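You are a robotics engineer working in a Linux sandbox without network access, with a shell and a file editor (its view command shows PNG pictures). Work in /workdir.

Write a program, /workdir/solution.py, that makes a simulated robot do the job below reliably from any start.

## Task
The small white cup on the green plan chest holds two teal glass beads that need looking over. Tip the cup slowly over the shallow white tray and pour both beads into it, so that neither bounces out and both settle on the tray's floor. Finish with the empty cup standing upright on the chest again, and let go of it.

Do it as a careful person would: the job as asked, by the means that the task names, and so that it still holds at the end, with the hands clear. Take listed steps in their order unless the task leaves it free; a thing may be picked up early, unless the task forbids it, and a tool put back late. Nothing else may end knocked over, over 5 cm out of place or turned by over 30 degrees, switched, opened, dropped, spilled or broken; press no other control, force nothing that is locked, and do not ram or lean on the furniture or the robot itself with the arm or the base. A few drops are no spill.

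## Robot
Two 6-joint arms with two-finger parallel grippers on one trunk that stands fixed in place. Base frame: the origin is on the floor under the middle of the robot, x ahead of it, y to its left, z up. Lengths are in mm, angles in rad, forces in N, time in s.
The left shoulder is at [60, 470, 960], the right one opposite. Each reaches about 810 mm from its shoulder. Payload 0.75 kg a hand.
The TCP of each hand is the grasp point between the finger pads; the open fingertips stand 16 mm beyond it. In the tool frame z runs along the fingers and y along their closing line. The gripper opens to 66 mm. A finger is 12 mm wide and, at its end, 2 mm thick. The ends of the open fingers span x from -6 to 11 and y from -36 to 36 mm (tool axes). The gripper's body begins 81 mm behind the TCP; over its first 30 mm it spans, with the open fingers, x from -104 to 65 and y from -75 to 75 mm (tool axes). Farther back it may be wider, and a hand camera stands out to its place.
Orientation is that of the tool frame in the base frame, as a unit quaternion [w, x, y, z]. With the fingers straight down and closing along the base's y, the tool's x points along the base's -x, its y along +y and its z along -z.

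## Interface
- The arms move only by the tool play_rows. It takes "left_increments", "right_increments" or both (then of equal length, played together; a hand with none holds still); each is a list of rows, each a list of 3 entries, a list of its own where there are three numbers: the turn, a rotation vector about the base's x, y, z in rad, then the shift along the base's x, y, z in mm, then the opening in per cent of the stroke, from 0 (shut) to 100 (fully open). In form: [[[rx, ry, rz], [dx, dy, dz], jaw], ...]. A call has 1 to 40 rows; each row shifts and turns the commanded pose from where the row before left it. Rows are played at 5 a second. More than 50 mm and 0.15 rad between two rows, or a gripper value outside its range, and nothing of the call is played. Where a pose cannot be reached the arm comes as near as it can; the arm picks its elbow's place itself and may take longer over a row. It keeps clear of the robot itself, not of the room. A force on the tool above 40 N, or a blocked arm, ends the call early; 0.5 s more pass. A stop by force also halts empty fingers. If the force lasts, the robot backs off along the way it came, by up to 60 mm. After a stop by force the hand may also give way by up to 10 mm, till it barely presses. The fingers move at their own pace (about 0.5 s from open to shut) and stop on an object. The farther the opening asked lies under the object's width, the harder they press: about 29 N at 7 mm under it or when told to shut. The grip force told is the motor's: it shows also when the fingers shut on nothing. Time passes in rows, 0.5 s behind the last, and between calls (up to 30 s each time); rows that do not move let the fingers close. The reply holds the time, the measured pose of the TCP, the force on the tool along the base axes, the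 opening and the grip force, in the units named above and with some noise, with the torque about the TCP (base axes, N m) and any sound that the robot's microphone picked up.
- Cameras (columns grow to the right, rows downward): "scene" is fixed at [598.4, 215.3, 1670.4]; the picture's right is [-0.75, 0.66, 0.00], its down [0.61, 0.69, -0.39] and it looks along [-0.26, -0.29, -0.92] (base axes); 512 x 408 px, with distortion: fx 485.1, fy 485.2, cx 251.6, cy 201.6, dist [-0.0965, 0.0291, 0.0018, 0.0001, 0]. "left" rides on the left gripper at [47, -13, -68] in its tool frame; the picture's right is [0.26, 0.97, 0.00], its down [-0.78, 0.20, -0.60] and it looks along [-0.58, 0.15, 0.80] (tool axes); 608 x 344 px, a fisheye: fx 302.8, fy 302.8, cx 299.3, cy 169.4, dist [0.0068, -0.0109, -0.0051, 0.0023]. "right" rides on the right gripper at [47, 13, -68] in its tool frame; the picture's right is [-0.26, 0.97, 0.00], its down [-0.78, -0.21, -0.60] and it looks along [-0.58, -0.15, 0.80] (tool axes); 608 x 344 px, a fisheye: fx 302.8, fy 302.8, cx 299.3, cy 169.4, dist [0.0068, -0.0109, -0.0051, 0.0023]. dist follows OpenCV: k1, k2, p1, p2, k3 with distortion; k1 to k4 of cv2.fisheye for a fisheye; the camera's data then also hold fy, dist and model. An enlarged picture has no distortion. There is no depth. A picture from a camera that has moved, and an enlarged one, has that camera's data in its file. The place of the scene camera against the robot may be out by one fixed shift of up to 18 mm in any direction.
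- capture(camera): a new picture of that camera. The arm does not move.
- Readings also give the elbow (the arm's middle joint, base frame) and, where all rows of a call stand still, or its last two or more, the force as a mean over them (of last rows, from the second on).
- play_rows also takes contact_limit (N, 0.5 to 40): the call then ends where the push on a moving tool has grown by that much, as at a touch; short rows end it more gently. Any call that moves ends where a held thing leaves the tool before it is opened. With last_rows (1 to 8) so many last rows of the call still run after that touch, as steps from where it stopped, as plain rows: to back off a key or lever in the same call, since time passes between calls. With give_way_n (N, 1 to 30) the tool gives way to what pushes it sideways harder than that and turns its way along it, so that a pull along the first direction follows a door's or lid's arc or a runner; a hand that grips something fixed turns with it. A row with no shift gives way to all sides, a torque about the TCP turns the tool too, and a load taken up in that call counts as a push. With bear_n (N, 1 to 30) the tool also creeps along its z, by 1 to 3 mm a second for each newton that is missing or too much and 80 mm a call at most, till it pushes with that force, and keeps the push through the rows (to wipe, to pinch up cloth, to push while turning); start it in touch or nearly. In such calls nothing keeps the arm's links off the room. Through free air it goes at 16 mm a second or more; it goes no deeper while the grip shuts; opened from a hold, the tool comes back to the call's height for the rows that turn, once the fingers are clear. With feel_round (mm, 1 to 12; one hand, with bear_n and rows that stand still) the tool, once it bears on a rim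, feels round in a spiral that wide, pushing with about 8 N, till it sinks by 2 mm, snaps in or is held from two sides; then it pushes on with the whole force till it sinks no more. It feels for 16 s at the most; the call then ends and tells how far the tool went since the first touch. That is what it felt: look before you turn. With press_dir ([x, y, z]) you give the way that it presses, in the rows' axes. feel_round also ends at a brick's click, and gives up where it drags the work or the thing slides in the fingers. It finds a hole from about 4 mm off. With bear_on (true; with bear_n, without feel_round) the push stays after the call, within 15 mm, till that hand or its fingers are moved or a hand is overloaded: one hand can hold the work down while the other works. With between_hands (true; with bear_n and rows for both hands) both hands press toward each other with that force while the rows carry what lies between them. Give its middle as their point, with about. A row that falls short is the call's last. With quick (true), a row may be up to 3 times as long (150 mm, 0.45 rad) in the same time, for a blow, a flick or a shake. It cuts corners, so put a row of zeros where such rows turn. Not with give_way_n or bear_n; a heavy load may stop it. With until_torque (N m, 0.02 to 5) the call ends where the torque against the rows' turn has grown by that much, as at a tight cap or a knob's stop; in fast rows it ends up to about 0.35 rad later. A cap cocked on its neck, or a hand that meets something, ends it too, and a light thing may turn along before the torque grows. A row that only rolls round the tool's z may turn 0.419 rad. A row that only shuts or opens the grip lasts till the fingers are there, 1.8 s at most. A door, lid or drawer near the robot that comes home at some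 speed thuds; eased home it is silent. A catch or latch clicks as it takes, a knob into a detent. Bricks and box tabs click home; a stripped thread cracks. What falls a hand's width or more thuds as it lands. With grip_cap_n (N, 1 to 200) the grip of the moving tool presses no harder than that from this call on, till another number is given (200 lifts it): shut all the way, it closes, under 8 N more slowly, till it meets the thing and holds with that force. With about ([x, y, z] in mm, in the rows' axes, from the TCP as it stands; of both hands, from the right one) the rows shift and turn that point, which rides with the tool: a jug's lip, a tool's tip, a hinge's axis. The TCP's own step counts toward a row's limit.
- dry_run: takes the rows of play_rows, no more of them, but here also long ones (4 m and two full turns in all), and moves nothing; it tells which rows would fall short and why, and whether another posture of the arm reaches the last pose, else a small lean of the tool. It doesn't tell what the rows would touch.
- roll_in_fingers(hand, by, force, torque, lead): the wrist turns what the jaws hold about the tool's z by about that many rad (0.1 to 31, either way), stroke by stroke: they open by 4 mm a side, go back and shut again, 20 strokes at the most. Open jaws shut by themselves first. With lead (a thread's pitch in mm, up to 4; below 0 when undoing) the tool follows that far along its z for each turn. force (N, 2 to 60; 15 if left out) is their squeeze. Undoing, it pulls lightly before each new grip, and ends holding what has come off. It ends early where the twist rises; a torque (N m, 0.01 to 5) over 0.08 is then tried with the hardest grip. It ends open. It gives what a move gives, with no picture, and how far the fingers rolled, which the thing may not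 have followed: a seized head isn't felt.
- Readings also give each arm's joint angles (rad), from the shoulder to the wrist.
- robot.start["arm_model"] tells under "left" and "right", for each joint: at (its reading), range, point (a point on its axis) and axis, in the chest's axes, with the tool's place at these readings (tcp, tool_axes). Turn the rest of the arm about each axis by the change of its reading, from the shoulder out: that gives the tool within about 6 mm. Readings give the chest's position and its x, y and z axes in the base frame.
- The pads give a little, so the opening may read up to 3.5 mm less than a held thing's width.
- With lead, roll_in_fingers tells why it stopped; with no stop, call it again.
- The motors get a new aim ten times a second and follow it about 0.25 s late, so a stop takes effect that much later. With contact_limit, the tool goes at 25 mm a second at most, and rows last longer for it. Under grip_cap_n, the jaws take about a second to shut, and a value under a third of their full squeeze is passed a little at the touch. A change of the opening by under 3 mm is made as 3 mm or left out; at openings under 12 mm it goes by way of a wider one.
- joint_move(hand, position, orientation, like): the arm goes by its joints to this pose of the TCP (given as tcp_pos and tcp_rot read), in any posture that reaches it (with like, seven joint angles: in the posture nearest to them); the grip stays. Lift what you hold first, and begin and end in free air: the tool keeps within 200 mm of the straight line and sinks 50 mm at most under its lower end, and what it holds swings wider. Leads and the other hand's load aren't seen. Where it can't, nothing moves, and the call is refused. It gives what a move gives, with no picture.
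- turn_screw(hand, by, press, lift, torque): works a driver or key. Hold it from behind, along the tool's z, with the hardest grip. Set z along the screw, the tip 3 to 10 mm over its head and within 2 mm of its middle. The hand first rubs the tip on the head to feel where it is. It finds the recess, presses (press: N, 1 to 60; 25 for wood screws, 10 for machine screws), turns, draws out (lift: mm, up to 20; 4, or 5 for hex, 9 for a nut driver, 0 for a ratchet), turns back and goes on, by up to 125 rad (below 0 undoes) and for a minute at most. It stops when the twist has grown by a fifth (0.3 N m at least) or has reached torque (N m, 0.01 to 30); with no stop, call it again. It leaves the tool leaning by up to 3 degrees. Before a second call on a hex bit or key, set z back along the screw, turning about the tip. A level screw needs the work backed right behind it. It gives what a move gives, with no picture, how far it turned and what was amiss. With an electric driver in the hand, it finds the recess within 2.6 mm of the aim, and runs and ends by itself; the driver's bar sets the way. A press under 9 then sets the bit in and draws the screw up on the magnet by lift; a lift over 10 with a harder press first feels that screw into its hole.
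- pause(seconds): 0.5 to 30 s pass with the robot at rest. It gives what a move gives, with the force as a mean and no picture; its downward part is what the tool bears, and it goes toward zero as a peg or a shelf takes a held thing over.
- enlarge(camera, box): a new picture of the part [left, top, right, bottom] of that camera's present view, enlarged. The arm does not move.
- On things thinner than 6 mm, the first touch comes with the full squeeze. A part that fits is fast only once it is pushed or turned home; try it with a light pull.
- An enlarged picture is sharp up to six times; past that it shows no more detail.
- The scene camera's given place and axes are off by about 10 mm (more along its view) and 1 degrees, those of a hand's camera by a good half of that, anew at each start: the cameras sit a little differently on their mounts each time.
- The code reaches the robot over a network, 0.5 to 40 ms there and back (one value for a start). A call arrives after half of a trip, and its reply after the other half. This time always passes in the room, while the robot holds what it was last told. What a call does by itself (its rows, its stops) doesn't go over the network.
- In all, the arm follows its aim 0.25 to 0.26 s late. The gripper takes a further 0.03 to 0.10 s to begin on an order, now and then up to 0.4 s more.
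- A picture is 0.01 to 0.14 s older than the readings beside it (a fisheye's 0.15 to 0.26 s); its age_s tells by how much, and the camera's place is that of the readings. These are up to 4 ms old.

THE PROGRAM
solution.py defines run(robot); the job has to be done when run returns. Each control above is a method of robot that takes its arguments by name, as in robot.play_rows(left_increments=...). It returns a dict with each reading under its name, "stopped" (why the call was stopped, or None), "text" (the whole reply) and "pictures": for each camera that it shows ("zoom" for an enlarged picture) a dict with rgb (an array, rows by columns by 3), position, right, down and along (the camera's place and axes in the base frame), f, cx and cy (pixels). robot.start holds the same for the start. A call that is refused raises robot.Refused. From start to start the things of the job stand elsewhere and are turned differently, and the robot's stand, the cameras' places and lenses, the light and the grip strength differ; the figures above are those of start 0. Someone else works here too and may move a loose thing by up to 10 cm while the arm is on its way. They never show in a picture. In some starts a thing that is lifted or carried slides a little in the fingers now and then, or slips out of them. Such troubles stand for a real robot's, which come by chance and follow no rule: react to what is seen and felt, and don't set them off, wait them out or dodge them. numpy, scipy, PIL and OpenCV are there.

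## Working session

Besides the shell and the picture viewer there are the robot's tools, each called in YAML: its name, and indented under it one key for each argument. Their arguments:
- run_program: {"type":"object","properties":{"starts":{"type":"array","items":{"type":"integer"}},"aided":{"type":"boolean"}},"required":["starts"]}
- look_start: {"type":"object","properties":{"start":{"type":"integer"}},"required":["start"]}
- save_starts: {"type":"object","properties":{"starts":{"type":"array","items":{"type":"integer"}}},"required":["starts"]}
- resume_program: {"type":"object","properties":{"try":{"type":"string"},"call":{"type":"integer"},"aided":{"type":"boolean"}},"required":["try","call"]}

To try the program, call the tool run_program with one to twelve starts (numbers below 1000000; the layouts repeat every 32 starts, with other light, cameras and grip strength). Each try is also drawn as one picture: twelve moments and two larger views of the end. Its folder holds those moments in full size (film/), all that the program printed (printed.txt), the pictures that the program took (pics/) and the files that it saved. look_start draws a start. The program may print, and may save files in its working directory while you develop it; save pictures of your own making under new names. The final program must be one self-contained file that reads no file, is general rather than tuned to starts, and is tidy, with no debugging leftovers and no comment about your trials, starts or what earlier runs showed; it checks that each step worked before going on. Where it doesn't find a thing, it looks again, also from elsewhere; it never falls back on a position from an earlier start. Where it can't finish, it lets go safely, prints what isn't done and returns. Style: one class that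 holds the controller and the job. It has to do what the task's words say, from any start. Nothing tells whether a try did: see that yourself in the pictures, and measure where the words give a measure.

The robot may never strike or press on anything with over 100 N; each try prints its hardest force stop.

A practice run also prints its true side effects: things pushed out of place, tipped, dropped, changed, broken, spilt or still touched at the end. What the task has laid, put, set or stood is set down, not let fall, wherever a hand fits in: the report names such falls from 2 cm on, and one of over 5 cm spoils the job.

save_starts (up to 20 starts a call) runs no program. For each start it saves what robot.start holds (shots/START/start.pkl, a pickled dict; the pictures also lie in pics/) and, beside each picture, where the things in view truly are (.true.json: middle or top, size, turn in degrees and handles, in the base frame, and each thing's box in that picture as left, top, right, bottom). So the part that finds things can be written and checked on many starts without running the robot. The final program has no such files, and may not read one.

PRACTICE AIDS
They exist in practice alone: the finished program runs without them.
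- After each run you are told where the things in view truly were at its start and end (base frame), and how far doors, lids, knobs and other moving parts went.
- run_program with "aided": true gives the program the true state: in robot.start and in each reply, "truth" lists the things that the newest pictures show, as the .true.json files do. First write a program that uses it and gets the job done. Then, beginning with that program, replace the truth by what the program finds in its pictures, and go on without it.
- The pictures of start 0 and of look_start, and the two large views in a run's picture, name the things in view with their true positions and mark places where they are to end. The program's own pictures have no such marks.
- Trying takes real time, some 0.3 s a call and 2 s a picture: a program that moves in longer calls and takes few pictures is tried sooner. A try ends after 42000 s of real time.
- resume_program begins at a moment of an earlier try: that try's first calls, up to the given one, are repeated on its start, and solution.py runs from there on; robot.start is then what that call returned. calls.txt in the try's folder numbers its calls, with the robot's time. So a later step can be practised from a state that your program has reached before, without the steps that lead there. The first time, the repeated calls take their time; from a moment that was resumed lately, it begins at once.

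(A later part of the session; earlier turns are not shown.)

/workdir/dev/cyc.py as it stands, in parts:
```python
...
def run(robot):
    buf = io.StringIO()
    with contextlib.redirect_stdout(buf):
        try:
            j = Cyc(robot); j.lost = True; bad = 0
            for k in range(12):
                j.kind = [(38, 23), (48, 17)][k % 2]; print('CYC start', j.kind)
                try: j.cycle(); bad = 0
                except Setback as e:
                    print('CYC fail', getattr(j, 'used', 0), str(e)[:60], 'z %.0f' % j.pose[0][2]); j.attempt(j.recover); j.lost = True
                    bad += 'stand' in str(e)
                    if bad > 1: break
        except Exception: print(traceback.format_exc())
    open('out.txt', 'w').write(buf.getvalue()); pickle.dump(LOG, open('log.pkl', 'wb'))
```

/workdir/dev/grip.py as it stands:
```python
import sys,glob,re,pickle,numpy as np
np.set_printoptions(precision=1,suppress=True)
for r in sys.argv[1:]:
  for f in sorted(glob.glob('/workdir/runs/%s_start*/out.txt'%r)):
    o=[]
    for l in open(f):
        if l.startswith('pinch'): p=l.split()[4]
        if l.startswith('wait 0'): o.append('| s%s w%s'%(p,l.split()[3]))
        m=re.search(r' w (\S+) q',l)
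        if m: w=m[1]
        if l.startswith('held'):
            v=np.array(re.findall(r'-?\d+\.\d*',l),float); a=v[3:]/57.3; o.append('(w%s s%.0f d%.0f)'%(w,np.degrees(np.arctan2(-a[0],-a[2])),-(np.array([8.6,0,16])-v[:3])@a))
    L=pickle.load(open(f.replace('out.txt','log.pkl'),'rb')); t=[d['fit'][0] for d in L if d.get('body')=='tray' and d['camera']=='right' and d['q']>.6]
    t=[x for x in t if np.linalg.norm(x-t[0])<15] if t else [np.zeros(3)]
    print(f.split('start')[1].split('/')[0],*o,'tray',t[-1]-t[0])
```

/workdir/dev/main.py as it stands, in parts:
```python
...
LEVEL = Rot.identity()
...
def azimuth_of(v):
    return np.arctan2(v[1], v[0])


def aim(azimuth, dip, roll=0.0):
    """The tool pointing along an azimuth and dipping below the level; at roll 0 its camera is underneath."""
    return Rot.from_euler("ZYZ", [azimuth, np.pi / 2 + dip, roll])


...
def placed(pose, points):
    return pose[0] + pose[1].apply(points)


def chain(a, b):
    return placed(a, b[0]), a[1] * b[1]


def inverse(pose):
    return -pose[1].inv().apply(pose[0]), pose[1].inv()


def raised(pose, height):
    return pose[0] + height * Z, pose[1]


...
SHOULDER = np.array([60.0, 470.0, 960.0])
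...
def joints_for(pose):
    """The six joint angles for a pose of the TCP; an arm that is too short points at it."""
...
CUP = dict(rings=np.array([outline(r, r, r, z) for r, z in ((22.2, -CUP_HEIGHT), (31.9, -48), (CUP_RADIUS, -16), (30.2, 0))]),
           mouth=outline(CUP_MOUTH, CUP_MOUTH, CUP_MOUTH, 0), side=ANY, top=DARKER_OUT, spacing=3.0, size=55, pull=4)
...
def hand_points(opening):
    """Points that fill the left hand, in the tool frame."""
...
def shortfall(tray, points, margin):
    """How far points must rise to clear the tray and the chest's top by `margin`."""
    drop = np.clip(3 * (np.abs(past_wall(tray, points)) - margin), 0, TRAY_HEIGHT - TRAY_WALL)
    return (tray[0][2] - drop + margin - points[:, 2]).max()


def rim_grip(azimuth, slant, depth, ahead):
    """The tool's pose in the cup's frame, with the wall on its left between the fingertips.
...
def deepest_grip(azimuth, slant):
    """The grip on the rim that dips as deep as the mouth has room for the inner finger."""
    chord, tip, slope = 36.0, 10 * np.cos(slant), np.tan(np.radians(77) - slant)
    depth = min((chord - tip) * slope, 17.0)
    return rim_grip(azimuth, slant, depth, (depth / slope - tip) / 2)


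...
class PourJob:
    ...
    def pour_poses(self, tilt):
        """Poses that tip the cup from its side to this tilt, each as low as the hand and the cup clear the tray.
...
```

```bash
cd /workdir && cat > dev/lip.py <<'E'
import sys; sys.path.insert(0,'/workdir/dev')
from main import *
class J(PourJob):
    def __init__(s): s.widths={'left':7}
for (tx,ty,yaw) in ((462,-96,38),(503,-88,46),(488,10,44),(441,-55,53)):
  for sl,cap in ((48,17),(44,19),(42,20),(38,22),(34,24)):
    j=J(); j.tray=(np.array([tx,ty,826.]),Rot.from_rotvec(np.radians(yaw)*Z))
    s=np.radians(sl); chord,tip,slope=36.,10*np.cos(s),np.tan(np.radians(77)-s); d=min((chord-tip)*slope,cap)
    j.held=inverse(rim_grip(0,s,d,(d/slope-tip)/2))
    P=j.pour_poses(np.radians(134)); o=[]
    for p in P:
        c=chain(p,j.held); t=np.degrees(np.arccos(c[1].apply(Z)[2]))
        if t>100: o.append('%.0f:%.0f'%(t,placed(c,CUP['rings'][-1])[:,2].min()-779))
    print(tx,ty,sl,'d%.0f'%d,'strain %.0f'%max(map(strain,P)),*o[::2],o[-1])
for cup in ((629,106),(629,35),(665,141)):
  c=np.r_[cup,840.]; b=azimuth_of(c-SHOULDER)
  print(cup,[(sl,round(np.degrees(joints_for(chain((c,LEVEL),deepest_grip(b+.1,np.radians(sl))))[2]))) for sl in (34,38,42,44,48,52)])
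E
python dev/lip.py; python dev/grip.py 017 018 020 | cut -c1-200
```

```text
462 -96 48 d16 strain 0 104:47 112:53 118:63 122:70 125:81 131:95 134:101
462 -96 44 d19 strain 0 104:50 112:61 118:71 122:78 125:89 131:102 134:108
462 -96 42 d20 strain 0 100:50 109:58 116:71 120:77 122:86 128:99 134:111 134:111
462 -96 38 d22 strain 0 101:53 109:66 116:79 120:85 122:94 128:106 134:124 134:124
462 -96 34 d24 strain 0 102:57 110:74 116:86 121:93 122:101 128:113 134:149 134:149
503 -88 48 d16 strain 0 104:47 112:53 118:63 122:70 125:81 131:95 134:101
503 -88 44 d19 strain 0 104:50 112:61 118:71 122:78 125:89 131:102 134:108
503 -88 42 d20 strain 0 100:50 109:58 116:71 120:77 122:86 128:99 134:111 134:111
503 -88 38 d22 strain 0 101:53 109:66 116:79 120:85 122:94 128:106 134:124 134:124
503 -88 34 d24 strain 0 102:57 110:74 116:86 121:93 122:101 128:113 134:150 134:150
488 10 48 d16 strain 0 104:47 112:53 118:63 122:70 125:81 131:95 134:101
488 10 44 d19 strain 0 104:50 112:61 118:71 122:78 125:89 131:102 134:108
488 10 42 d20 strain 0 100:50 109:58 116:71 120:77 122:86 128:99 134:111 134:111
488 10 38 d22 strain 0 101:53 109:66 116:79 120:85 122:94 128:106 134:125 134:125
488 10 34 d24 strain 0 102:64 110:74 116:86 121:93 122:101 128:113 134:149 134:149
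441 -55 48 d16 strain 0 104:47 112:53 118:63 122:70 125:81 131:95 134:101
441 -55 44 d19 strain 0 104:50 112:61 118:71 122:78 125:89 131:102 134:108
441 -55 42 d20 strain 0 100:50 109:58 116:71 120:77 122:86 128:99 134:111 134:111
441 -55 38 d22 strain 0 101:53 109:66 116:79 120:85 122:94 128:106 134:125 134:125
441 -55 34 d24 strain 0 102:57 110:74 116:86 121:93 122:101 128:113 134:152 134:152
(629, 106) [(34, 51), (38, 57), (42, 62), (44, 64), (48, 68), (52, 72)]
(629, 35) [(34, 12), (38, 29), (42, 39), (44, 43), (48, 49), (52, 54)]
(665, 141) [(34, 43), (38, 50), (42, 56), (44, 58), (48, 63), (52, 67)]
156 | s48 w7.3 (w5.6 s37 d12) (w5.6 s39 d13) (w5.6 s38 d12) tray [ 0.3  0.3 -0.3]
157 | s46 w9.0 (w8.8 s44 d17) (w8.8 s45 d18) (w6.3 s32 d17) tray [-0.2  0.3  0.1]
160 | s56 w8.1 (w7.8 s56 d12) (w7.8 s52 d8) (w7.7 s52 d8) tray [ 0.5 -0.   0.1]
164 | s48 w7.6 (w4.3 s35 d14) (w4.3 s36 d15) (w2.9 s37 d12) tray [ 0.3 -0.2 -0.3]
172 | s48 w8.2 (w5.5 s34 d14) (w3.5 s33 d15) (w3.1 s31 d14) tray [ 0.3 -0.6  0.1]
178 | s48 w7.3 (w6.9 s45 d15) (w6.3 s44 d15) (w5.9 s42 d16) tray [-0.2  0.2 -0.3]
181 | s52 w9.1 (w7.3 s44 d13) (w7.3 s43 d13) (w7.3 s44 d13) tray [ 0.3 -0.1 -0. ]
190 | s54 w8.1 (w7.2 s44 d12) (w7.0 s45 d12) (w7.0 s45 d12) tray [-0.1 -0.1 -0.3]
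160 | s52 w8.1 (w7.8 s48 d11) (w7.8 s50 d12) (w7.5 s47 d12) tray [ 0.4  0.3 -0.3]
161 | s48 w8.5 (w6.2 s37 d14) (w5.3 s36 d14) (w4.6 s35 d14) tray [-0.4  0.3  0.3]
162 | s48 w7.8 (w5.6 s38 d14) (w5.6 s36 d14) (w4.2 s35 d13) tray [ 0.2  0.2 -0.5]
163 | s48 w8.8 | s52 w6.3 (w6.3 s50 d13) (w6.3 s51 d13) (w5.9 s48 d12) tray [0.  0.2 0.2]
165 | s48 w7.1 (w5.4 s38 d14) (w5.4 s38 d14) (w4.1 s37 d14) tray [ 0.3 -0.2  0.2]
166 | s48 w7.5 (w5.1 s35 d15) (w5.1 s36 d15) (w5.1 s35 d14) tray [0.1 0.3 0.1]
167 | s48 w8.6 (w8.2 s46 d15) (w8.2 s43 d16) (w7.4 s44 d15) tray [ 0.2  0.1 -0.2]
168 | s48 w8.0 (w5.6 s35 d14) (w5.6 s35 d15) (w5.6 s34 d14) tray [ 0.2  0.3 -0.3]
169 | s48 w8.7 (w6.5 s39 d15) (w6.5 s40 d15) (w6.5 s39 d15) tray [0.1 0.7 0. ]
170 | s48 w6.8 (w5.4 s37 d14) (w5.4 s37 d14) (w5.4 s37 d14) tray [ 0.   0.5 -0.3]
171 | s48 w7.9 (w6.1 s39 d13) (w6.1 s40 d15) (w6.1 s40 d13) tray [ 0.3 -0.5  0.1]
173 | s46 w8.3 (w6.2 s37 d15) (w6.2 s37 d15) (w6.2 s37 d15) tray [0.2 0.2 0.3]
143 | s48 w8.3 (w8.3 s46 d14) (w6.1 s35 d15) (w5.8 s35 d14) tray [ 0.2 -0.8  0.3]
163 | s48 w9.0 (w7.3 s41 d14) (w7.1 s41 d15) (w6.1 s31 d13) tray [-0.1 -0.3 -0. ]
199 | s48 w6.0 (w3.0 s43 d10) (w3.0 s43 d10) | s58 w4.6 (w2.8 s54 d6) (w2.8 s53 d7) (w2.8 s53 d6) tray [0.5 0.3 0. ]
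200 | s48 w7.7 (w5.6 s36 d14) | s44 w8.0 (w8.0 s44 d16) (w7.3 s42 d15) (w7.3 s40 d15) tray [ 1.8  2.2 -0. ]
202 | s48 w8.0 | s48 w8.3 (w5.8 s36 d14) (w5.1 s35 d14) (w4.5 s35 d14) tray [-0.1  0.4 -0.2]
```

```bash
cd /workdir && python dev/grip.py 021 | tr '|' '\n' | cut -c1-100 | awk '{printf "%s | ", $0} END{print ""}' | fold -w 220
```

```text
143  |  s38 w9.9 (w7.0 s25 d21) (w7.0 s27 d22) (w7.0 s26 d23)  |  s48 w10.2 (w7.7 s39 d16) (w7.7 s39 d16) (w7.7 s39 d17)  |  s48 w7.4 (w2.9 s55 d8) (w2.9 s55 d7)  |  s38 w10.2 (w7.7 s29 d20) (w7.7 s32 d21) (w7.7 s32 d22)
  |  s48 w9.3 (w8.0 s42 d14) (w8.0 s43 d14) (w8.0 s43 d16)  |  s38 w6.4 (w6.4 s40 d21) (w6.4 s38 d22) (w6.4 s38 d23)  |  s48 w7.7 (w7.4 s43 d15) (w7.4 s46 d17) (w7.4 s46 d18)  |  s48 w6.7 (w6.4 s44 d14) (w6.4 s47 d17) (w
6.4 s47 d19)  |  s38 w11.5 (w8.3 s38 d22) (w8.0 s38 d28) (w8.0 s44 d25)  |  s48 w9.9 (w7.7 s39 d15) (w7.7 s41 d17) (w7.7 s40 d17) tray [ 0.4 -0.9  0.1] | 163  |  s38 w9.2 (w6.9 s28 d20) (w6.9 s28 d20) (w6.9 s27 d21)  |  
s48 w9.2 (w6.9 s42 d17)  |  s48 w8.8 (w7.3 s42 d14) (w7.3 s41 d14) (w7.3 s41 d15)  |  s48 w6.3  |  s48 w6.9 (w6.9 s47 d16) (w6.7 s46 d15) (w6.7 s46 d17)  |  s48 w8.8 (w6.9 s39 d14)  |  s48 w7.1 (w6.9 s46 d15) (w6.5 s43 d
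13) (w6.5 s43 d14)  |  s48 w6.7 (w6.7 s46 d16) (w4.4 s32 d14) (w4.4 s32 d15)  |  s48 w9.2 (w7.3 s41 d15) tray [ 0.3 -0.1 -0.2] | 200  |  s38 w9.8 (w7.0 s25 d22) (w7.0 s27 d23) (w7.0 s27 d24)  |  s48 w7.7 (w7.7 s46 d14) (
w7.7 s44 d13) (w7.7 s44 d14)  |  s38 w6.6 (w6.6 s36 d23) (w3.1 s25 d5) (w3.1 s25 d6)  |  s48 w6.3 (w5.9 s46 d14) (w5.9 s46 d14) (w5.9 s46 d15)  |  s38 w8.8 (w6.3 s38 d10) (w6.3 s39 d12)  |  s48 w9.4 (w6.6 s36 d15) (w6.6 
s36 d15) (w6.6 s36 d17)  |  s48 w7.7 (w7.7 s47 d14) (w7.7 s46 d14) (w7.7 s45 d15)  |  s48 w6.3 (w6.3 s45 d16) (w6.3 s44 d16) (w6.3 s44 d18)  |  s48 w6.6 (w6.3 s46 d14) (w4.5 s35 d14) (w4.5 s34 d16)  |  s48 w7.3 (w7.3 s43
 d14) (w7.3 s42 d15) (w7.3 s42 d16) (w7.3 s43 d14) (w7.3 s43 d16) tray [-0.1 -0.2 | 202  |  s38 w10.6 (w7.4 s31 d25) (w7.4 s26 d24) (w7.4 s30 d26)  |  s48 w10.2 (w7.4 s38 d15)  |  s48 w7.4 (w7.0 s46 d12)  |  s48 w7.0 (w7
.0 s44 d12) (w7.0 s47 d14) (w7.0 s48 d15)  |  s48 w6.4 (w3.8 s35 d14) (w3.5 s35 d14) (w3.5 s35 d16)  |  s38 w7.7 (w5.8 s25 d19) (w5.8 s24 d19) (w5.8 s25 d22)  |  s48 w9.0 (w7.0 s40 d14)  |  s48 w7.0 (w6.4 s45 d13) (w6.4 
s45 d15) (w6.4 s42 d17)  |  s48 w5.4 (w5.1 s47 d12) (w5.1 s45 d13) (w5.1 s45 d14)  |  s48 w7.4 (w4.8 s34 d14)  |  s48 w7.0 (w7.0 s47 d15) (w7.0 s46 d15) (w7.0 s46 d16) tray [-0.3  0.4 -0.2] | 
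```

```bash
cd /workdir && sed -e 's/j.kind = \[(38, 23), (48, 17)\]\[k % 2\]/j.kind = (39, 21)/' -e 's/> 705/> 725/' dev/cyc.py > dev/cyc2.py && cat dev/main.py dev/debug.py dev/cyc2.py > solution.py && python -c "import solution"
```

```text
(no output)
```

run_program:
  starts: [163,202,249]

```text
start 163: the program ran to its end; ended at 262 s after 236 calls; force stops 2, the hardest at 40 N; side effects: none; picture: runs/023_start163/film.png
truly, at the start (base frame, mm): glazed cup middle [629.0, 106.0, 808.0], turned 45.0 degrees; developing tray middle [497.0, -2.0, 801.0], turned 49.0 degrees; barrel bead middle [623.0, 100.0, 787.0], turned 45.0 degrees; light box power switch middle [439.0, -213.0, 789.0], turned to -0.0 degrees (shut 0.0, open 50.0)
truly, at the end (base frame, mm): glazed cup middle [681.0, 64.0, 808.0], turned 115.0 degrees; developing tray middle [497.0, -2.0, 801.0], turned 49.0 degrees; barrel bead middle [680.0, 52.0, 787.0], turned 106.0 degrees; record player speed dial middle [806.0, 134.0, 857.0], turned to 0.0 degrees (shut 0.0, open 60.0); plan chest prints drawer middle [743.0, 63.0, 702.0], slid to 0.0 (shut 0.0, open 403.0); record player cue lever middle [898.0, -47.0, 876.0], turned to 0.0 degrees (shut 0.0, open 50.0); record player tone arm middle [921.0, -22.0, 883.0], turned to 0.0 degrees (shut 0.0, open 32.0); plan chest postcards drawer middle [743.0, 63.0, 604.0], slid to 0.0 (shut 0.0, open 403.0); light box power switch middle [439.0, -213.0, 789.0], turned to -0.0 degrees (shut 0.0, open 50.0); tracing sheet middle [608.0, -226.0, 812.0], turned 45.0 degrees; light box middle [608.0, -226.0, 793.0], turned -135.0 degrees; record player middle [990.0, 127.0, 823.0], turned -135.0 degrees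; record player platter middle [1025.0, 162.0, 858.0], turned to 0.0 degrees (shut 0.0, open 360.0); plan chest paintings drawer middle [743.0, 63.0, 506.0], slid to 0.0 (shut 0.0, open 403.0)
truly, parts that move: light box power switch turns from 0 (shut) to 50 (open) degrees: -0 at the start, -0 to -0 on the way, -0 at the end; record player speed dial turns from 0 (shut) to 60 (open) degrees: 0 at the start, 0 to 0 on the way, 0 at the end; plan chest prints drawer slides from 0 (shut) to 403 (open) mm: 0 at the start, 0 to 0 on the way, 0 at the end; plan chest postcards drawer slides from 0 (shut) to 403 (open) mm: 0 at the start, 0 to 0 on the way, 0 at the end; record player cue lever turns from 0 (shut) to 50 (open) degrees: 0 at the start, 0 to 0 on the way, 0 at the end; record player tone arm turns from 0 (shut) to 32 (open) degrees: 0 at the start, 0 to 0 on the way, 0 at the end; plan chest paintings drawer slides from 0 (shut) to 403 (open) mm: 0 at the start, 0 to 0 on the way, 0 at the end; record player platter turns from 0 (shut) to 360 (open) degrees: 0 at the start, 0 to 0 on the way, 0 at the end

start 202: the program ran to its end; ended at 299 s after 281 calls; force stops 0; side effects: none; picture: runs/023_start202/film.png
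truly, at the start (base frame, mm): glazed cup middle [629.0, 106.0, 808.0], turned 45.0 degrees; developing tray middle [478.0, -16.0, 801.0], turned -135.0 degrees; barrel bead middle [636.0, 112.0, 787.0], turned 45.0 degrees; barrel bead middle [623.0, 100.0, 787.0], turned 45.0 degrees; light box power switch middle [439.0, -213.0, 789.0], turned to -0.0 degrees (shut 0.0, open 50.0); tracing sheet middle [608.0, -226.0, 812.0], turned 45.0 degrees
truly, at the end (base frame, mm): glazed cup middle [672.0, 82.0, 808.0], turned 81.0 degrees; developing tray middle [478.0, -16.0, 801.0], turned -135.0 degrees; barrel bead middle [670.0, 95.0, 787.0], turned 80.0 degrees; barrel bead middle [664.0, 80.0, 787.0], turned 77.0 degrees; record player speed dial middle [806.0, 134.0, 857.0], turned to 0.0 degrees (shut 0.0, open 60.0); light box power switch middle [439.0, -213.0, 789.0], turned to -0.0 degrees (shut 0.0, open 50.0); plan chest prints drawer middle [743.0, 63.0, 702.0], slid to 0.0 (shut 0.0, open 403.0); tracing sheet middle [608.0, -226.0, 812.0], turned 45.0 degrees; light box middle [608.0, -226.0, 793.0], turned -135.0 degrees
truly, parts that move: light box power switch turns from 0 (shut) to 50 (open) degrees: -0 at the start, -0 to -0 on the way, -0 at the end; record player speed dial turns from 0 (shut) to 60 (open) degrees: 0 at the start, 0 to 0 on the way, 0 at the end; plan chest prints drawer slides from 0 (shut) to 403 (open) mm: 0 at the start, 0 to 0 on the way, 0 at the end; plan chest postcards drawer slides from 0 (shut) to 403 (open) mm: 0 at the start, 0 to 0 on the way, 0 at the end; record player cue lever turns from 0 (shut) to 50 (open) degrees: 0 at the start, 0 to 0 on the way, 0 at the end; record player tone arm turns from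 0 (shut) to 32 (open) degrees: 0 at the start, 0 to 0 on the way, 0 at the end; record player platter turns from 0 (shut) to 360 (open) degrees: 0 at the start, 0 to 0 on the way, 0 at the end; plan chest paintings drawer slides from 0 (shut) to 403 (open) mm: 0 at the start, 0 to 0 on the way, 0 at the end

start 249: the program ran to its end; ended at 249 s after 214 calls; force stops 0; side effects: bits on the floor; picture: runs/023_start249/film.png
truly, at the start (base frame, mm): glazed cup middle [629.0, 106.0, 808.0], turned 45.0 degrees; developing tray middle [488.0, 10.0, 801.0], turned -136.0 degrees; light box power switch middle [439.0, -213.0, 789.0], turned to -0.0 degrees (shut 0.0, open 50.0)
truly, at the end (base frame, mm): glazed cup middle [696.0, 174.0, 812.0], turned 90.0 degrees; developing tray middle [488.0, 10.0, 801.0], turned -136.0 degrees; barrel bead middle [557.0, 152.0, 781.0], turned -21.0 degrees; record player speed dial middle [806.0, 134.0, 857.0], turned to 0.0 degrees (shut 0.0, open 60.0); plan chest prints drawer middle [743.0, 63.0, 702.0], slid to 0.0 (shut 0.0, open 403.0); record player tone arm middle [921.0, -22.0, 883.0], turned to 0.0 degrees (shut 0.0, open 32.0); record player middle [990.0, 127.0, 823.0], turned -135.0 degrees; light box power switch middle [439.0, -213.0, 789.0], turned to -0.0 degrees (shut 0.0, open 50.0); plan chest postcards drawer middle [743.0, 63.0, 604.0], slid to 0.0 (shut 0.0, open 403.0); record player platter middle [1025.0, 162.0, 858.0], turned to 0.0 degrees (shut 0.0, open 360.0); tracing sheet middle [608.0, -226.0, 812.0], turned 45.0 degrees; light box middle [608.0, -226.0, 793.0], turned -135.0 degrees; record player power switch middle [1019.0, 360.0, 857.0], turned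 to -0.0 degrees (shut 0.0, open 50.0); plan chest paintings drawer middle [743.0, 63.0, 506.0], slid to 0.0 (shut 0.0, open 403.0); record player plug middle [1081.0, -105.0, 936.0], turned -135.0 degrees
truly, parts that move: light box power switch turns from 0 (shut) to 50 (open) degrees: -0 at the start, -0 to -0 on the way, -0 at the end; record player speed dial turns from 0 (shut) to 60 (open) degrees: 0 at the start, 0 to 0 on the way, 0 at the end; plan chest prints drawer slides from 0 (shut) to 403 (open) mm: 0 at the start, 0 to 0 on the way, 0 at the end; plan chest postcards drawer slides from 0 (shut) to 403 (open) mm: 0 at the start, 0 to 0 on the way, 0 at the end; record player cue lever turns from 0 (shut) to 50 (open) degrees: 0 at the start, 0 to 0 on the way, 0 at the end; record player tone arm turns from 0 (shut) to 32 (open) degrees: 0 at the start, 0 to 0 on the way, 0 at the end; record player platter turns from 0 (shut) to 360 (open) degrees: 0 at the start, 0 to 0 on the way, 0 at the end; plan chest paintings drawer slides from 0 (shut) to 403 (open) mm: 0 at the start, 0 to 0 on the way, 0 at the end
```

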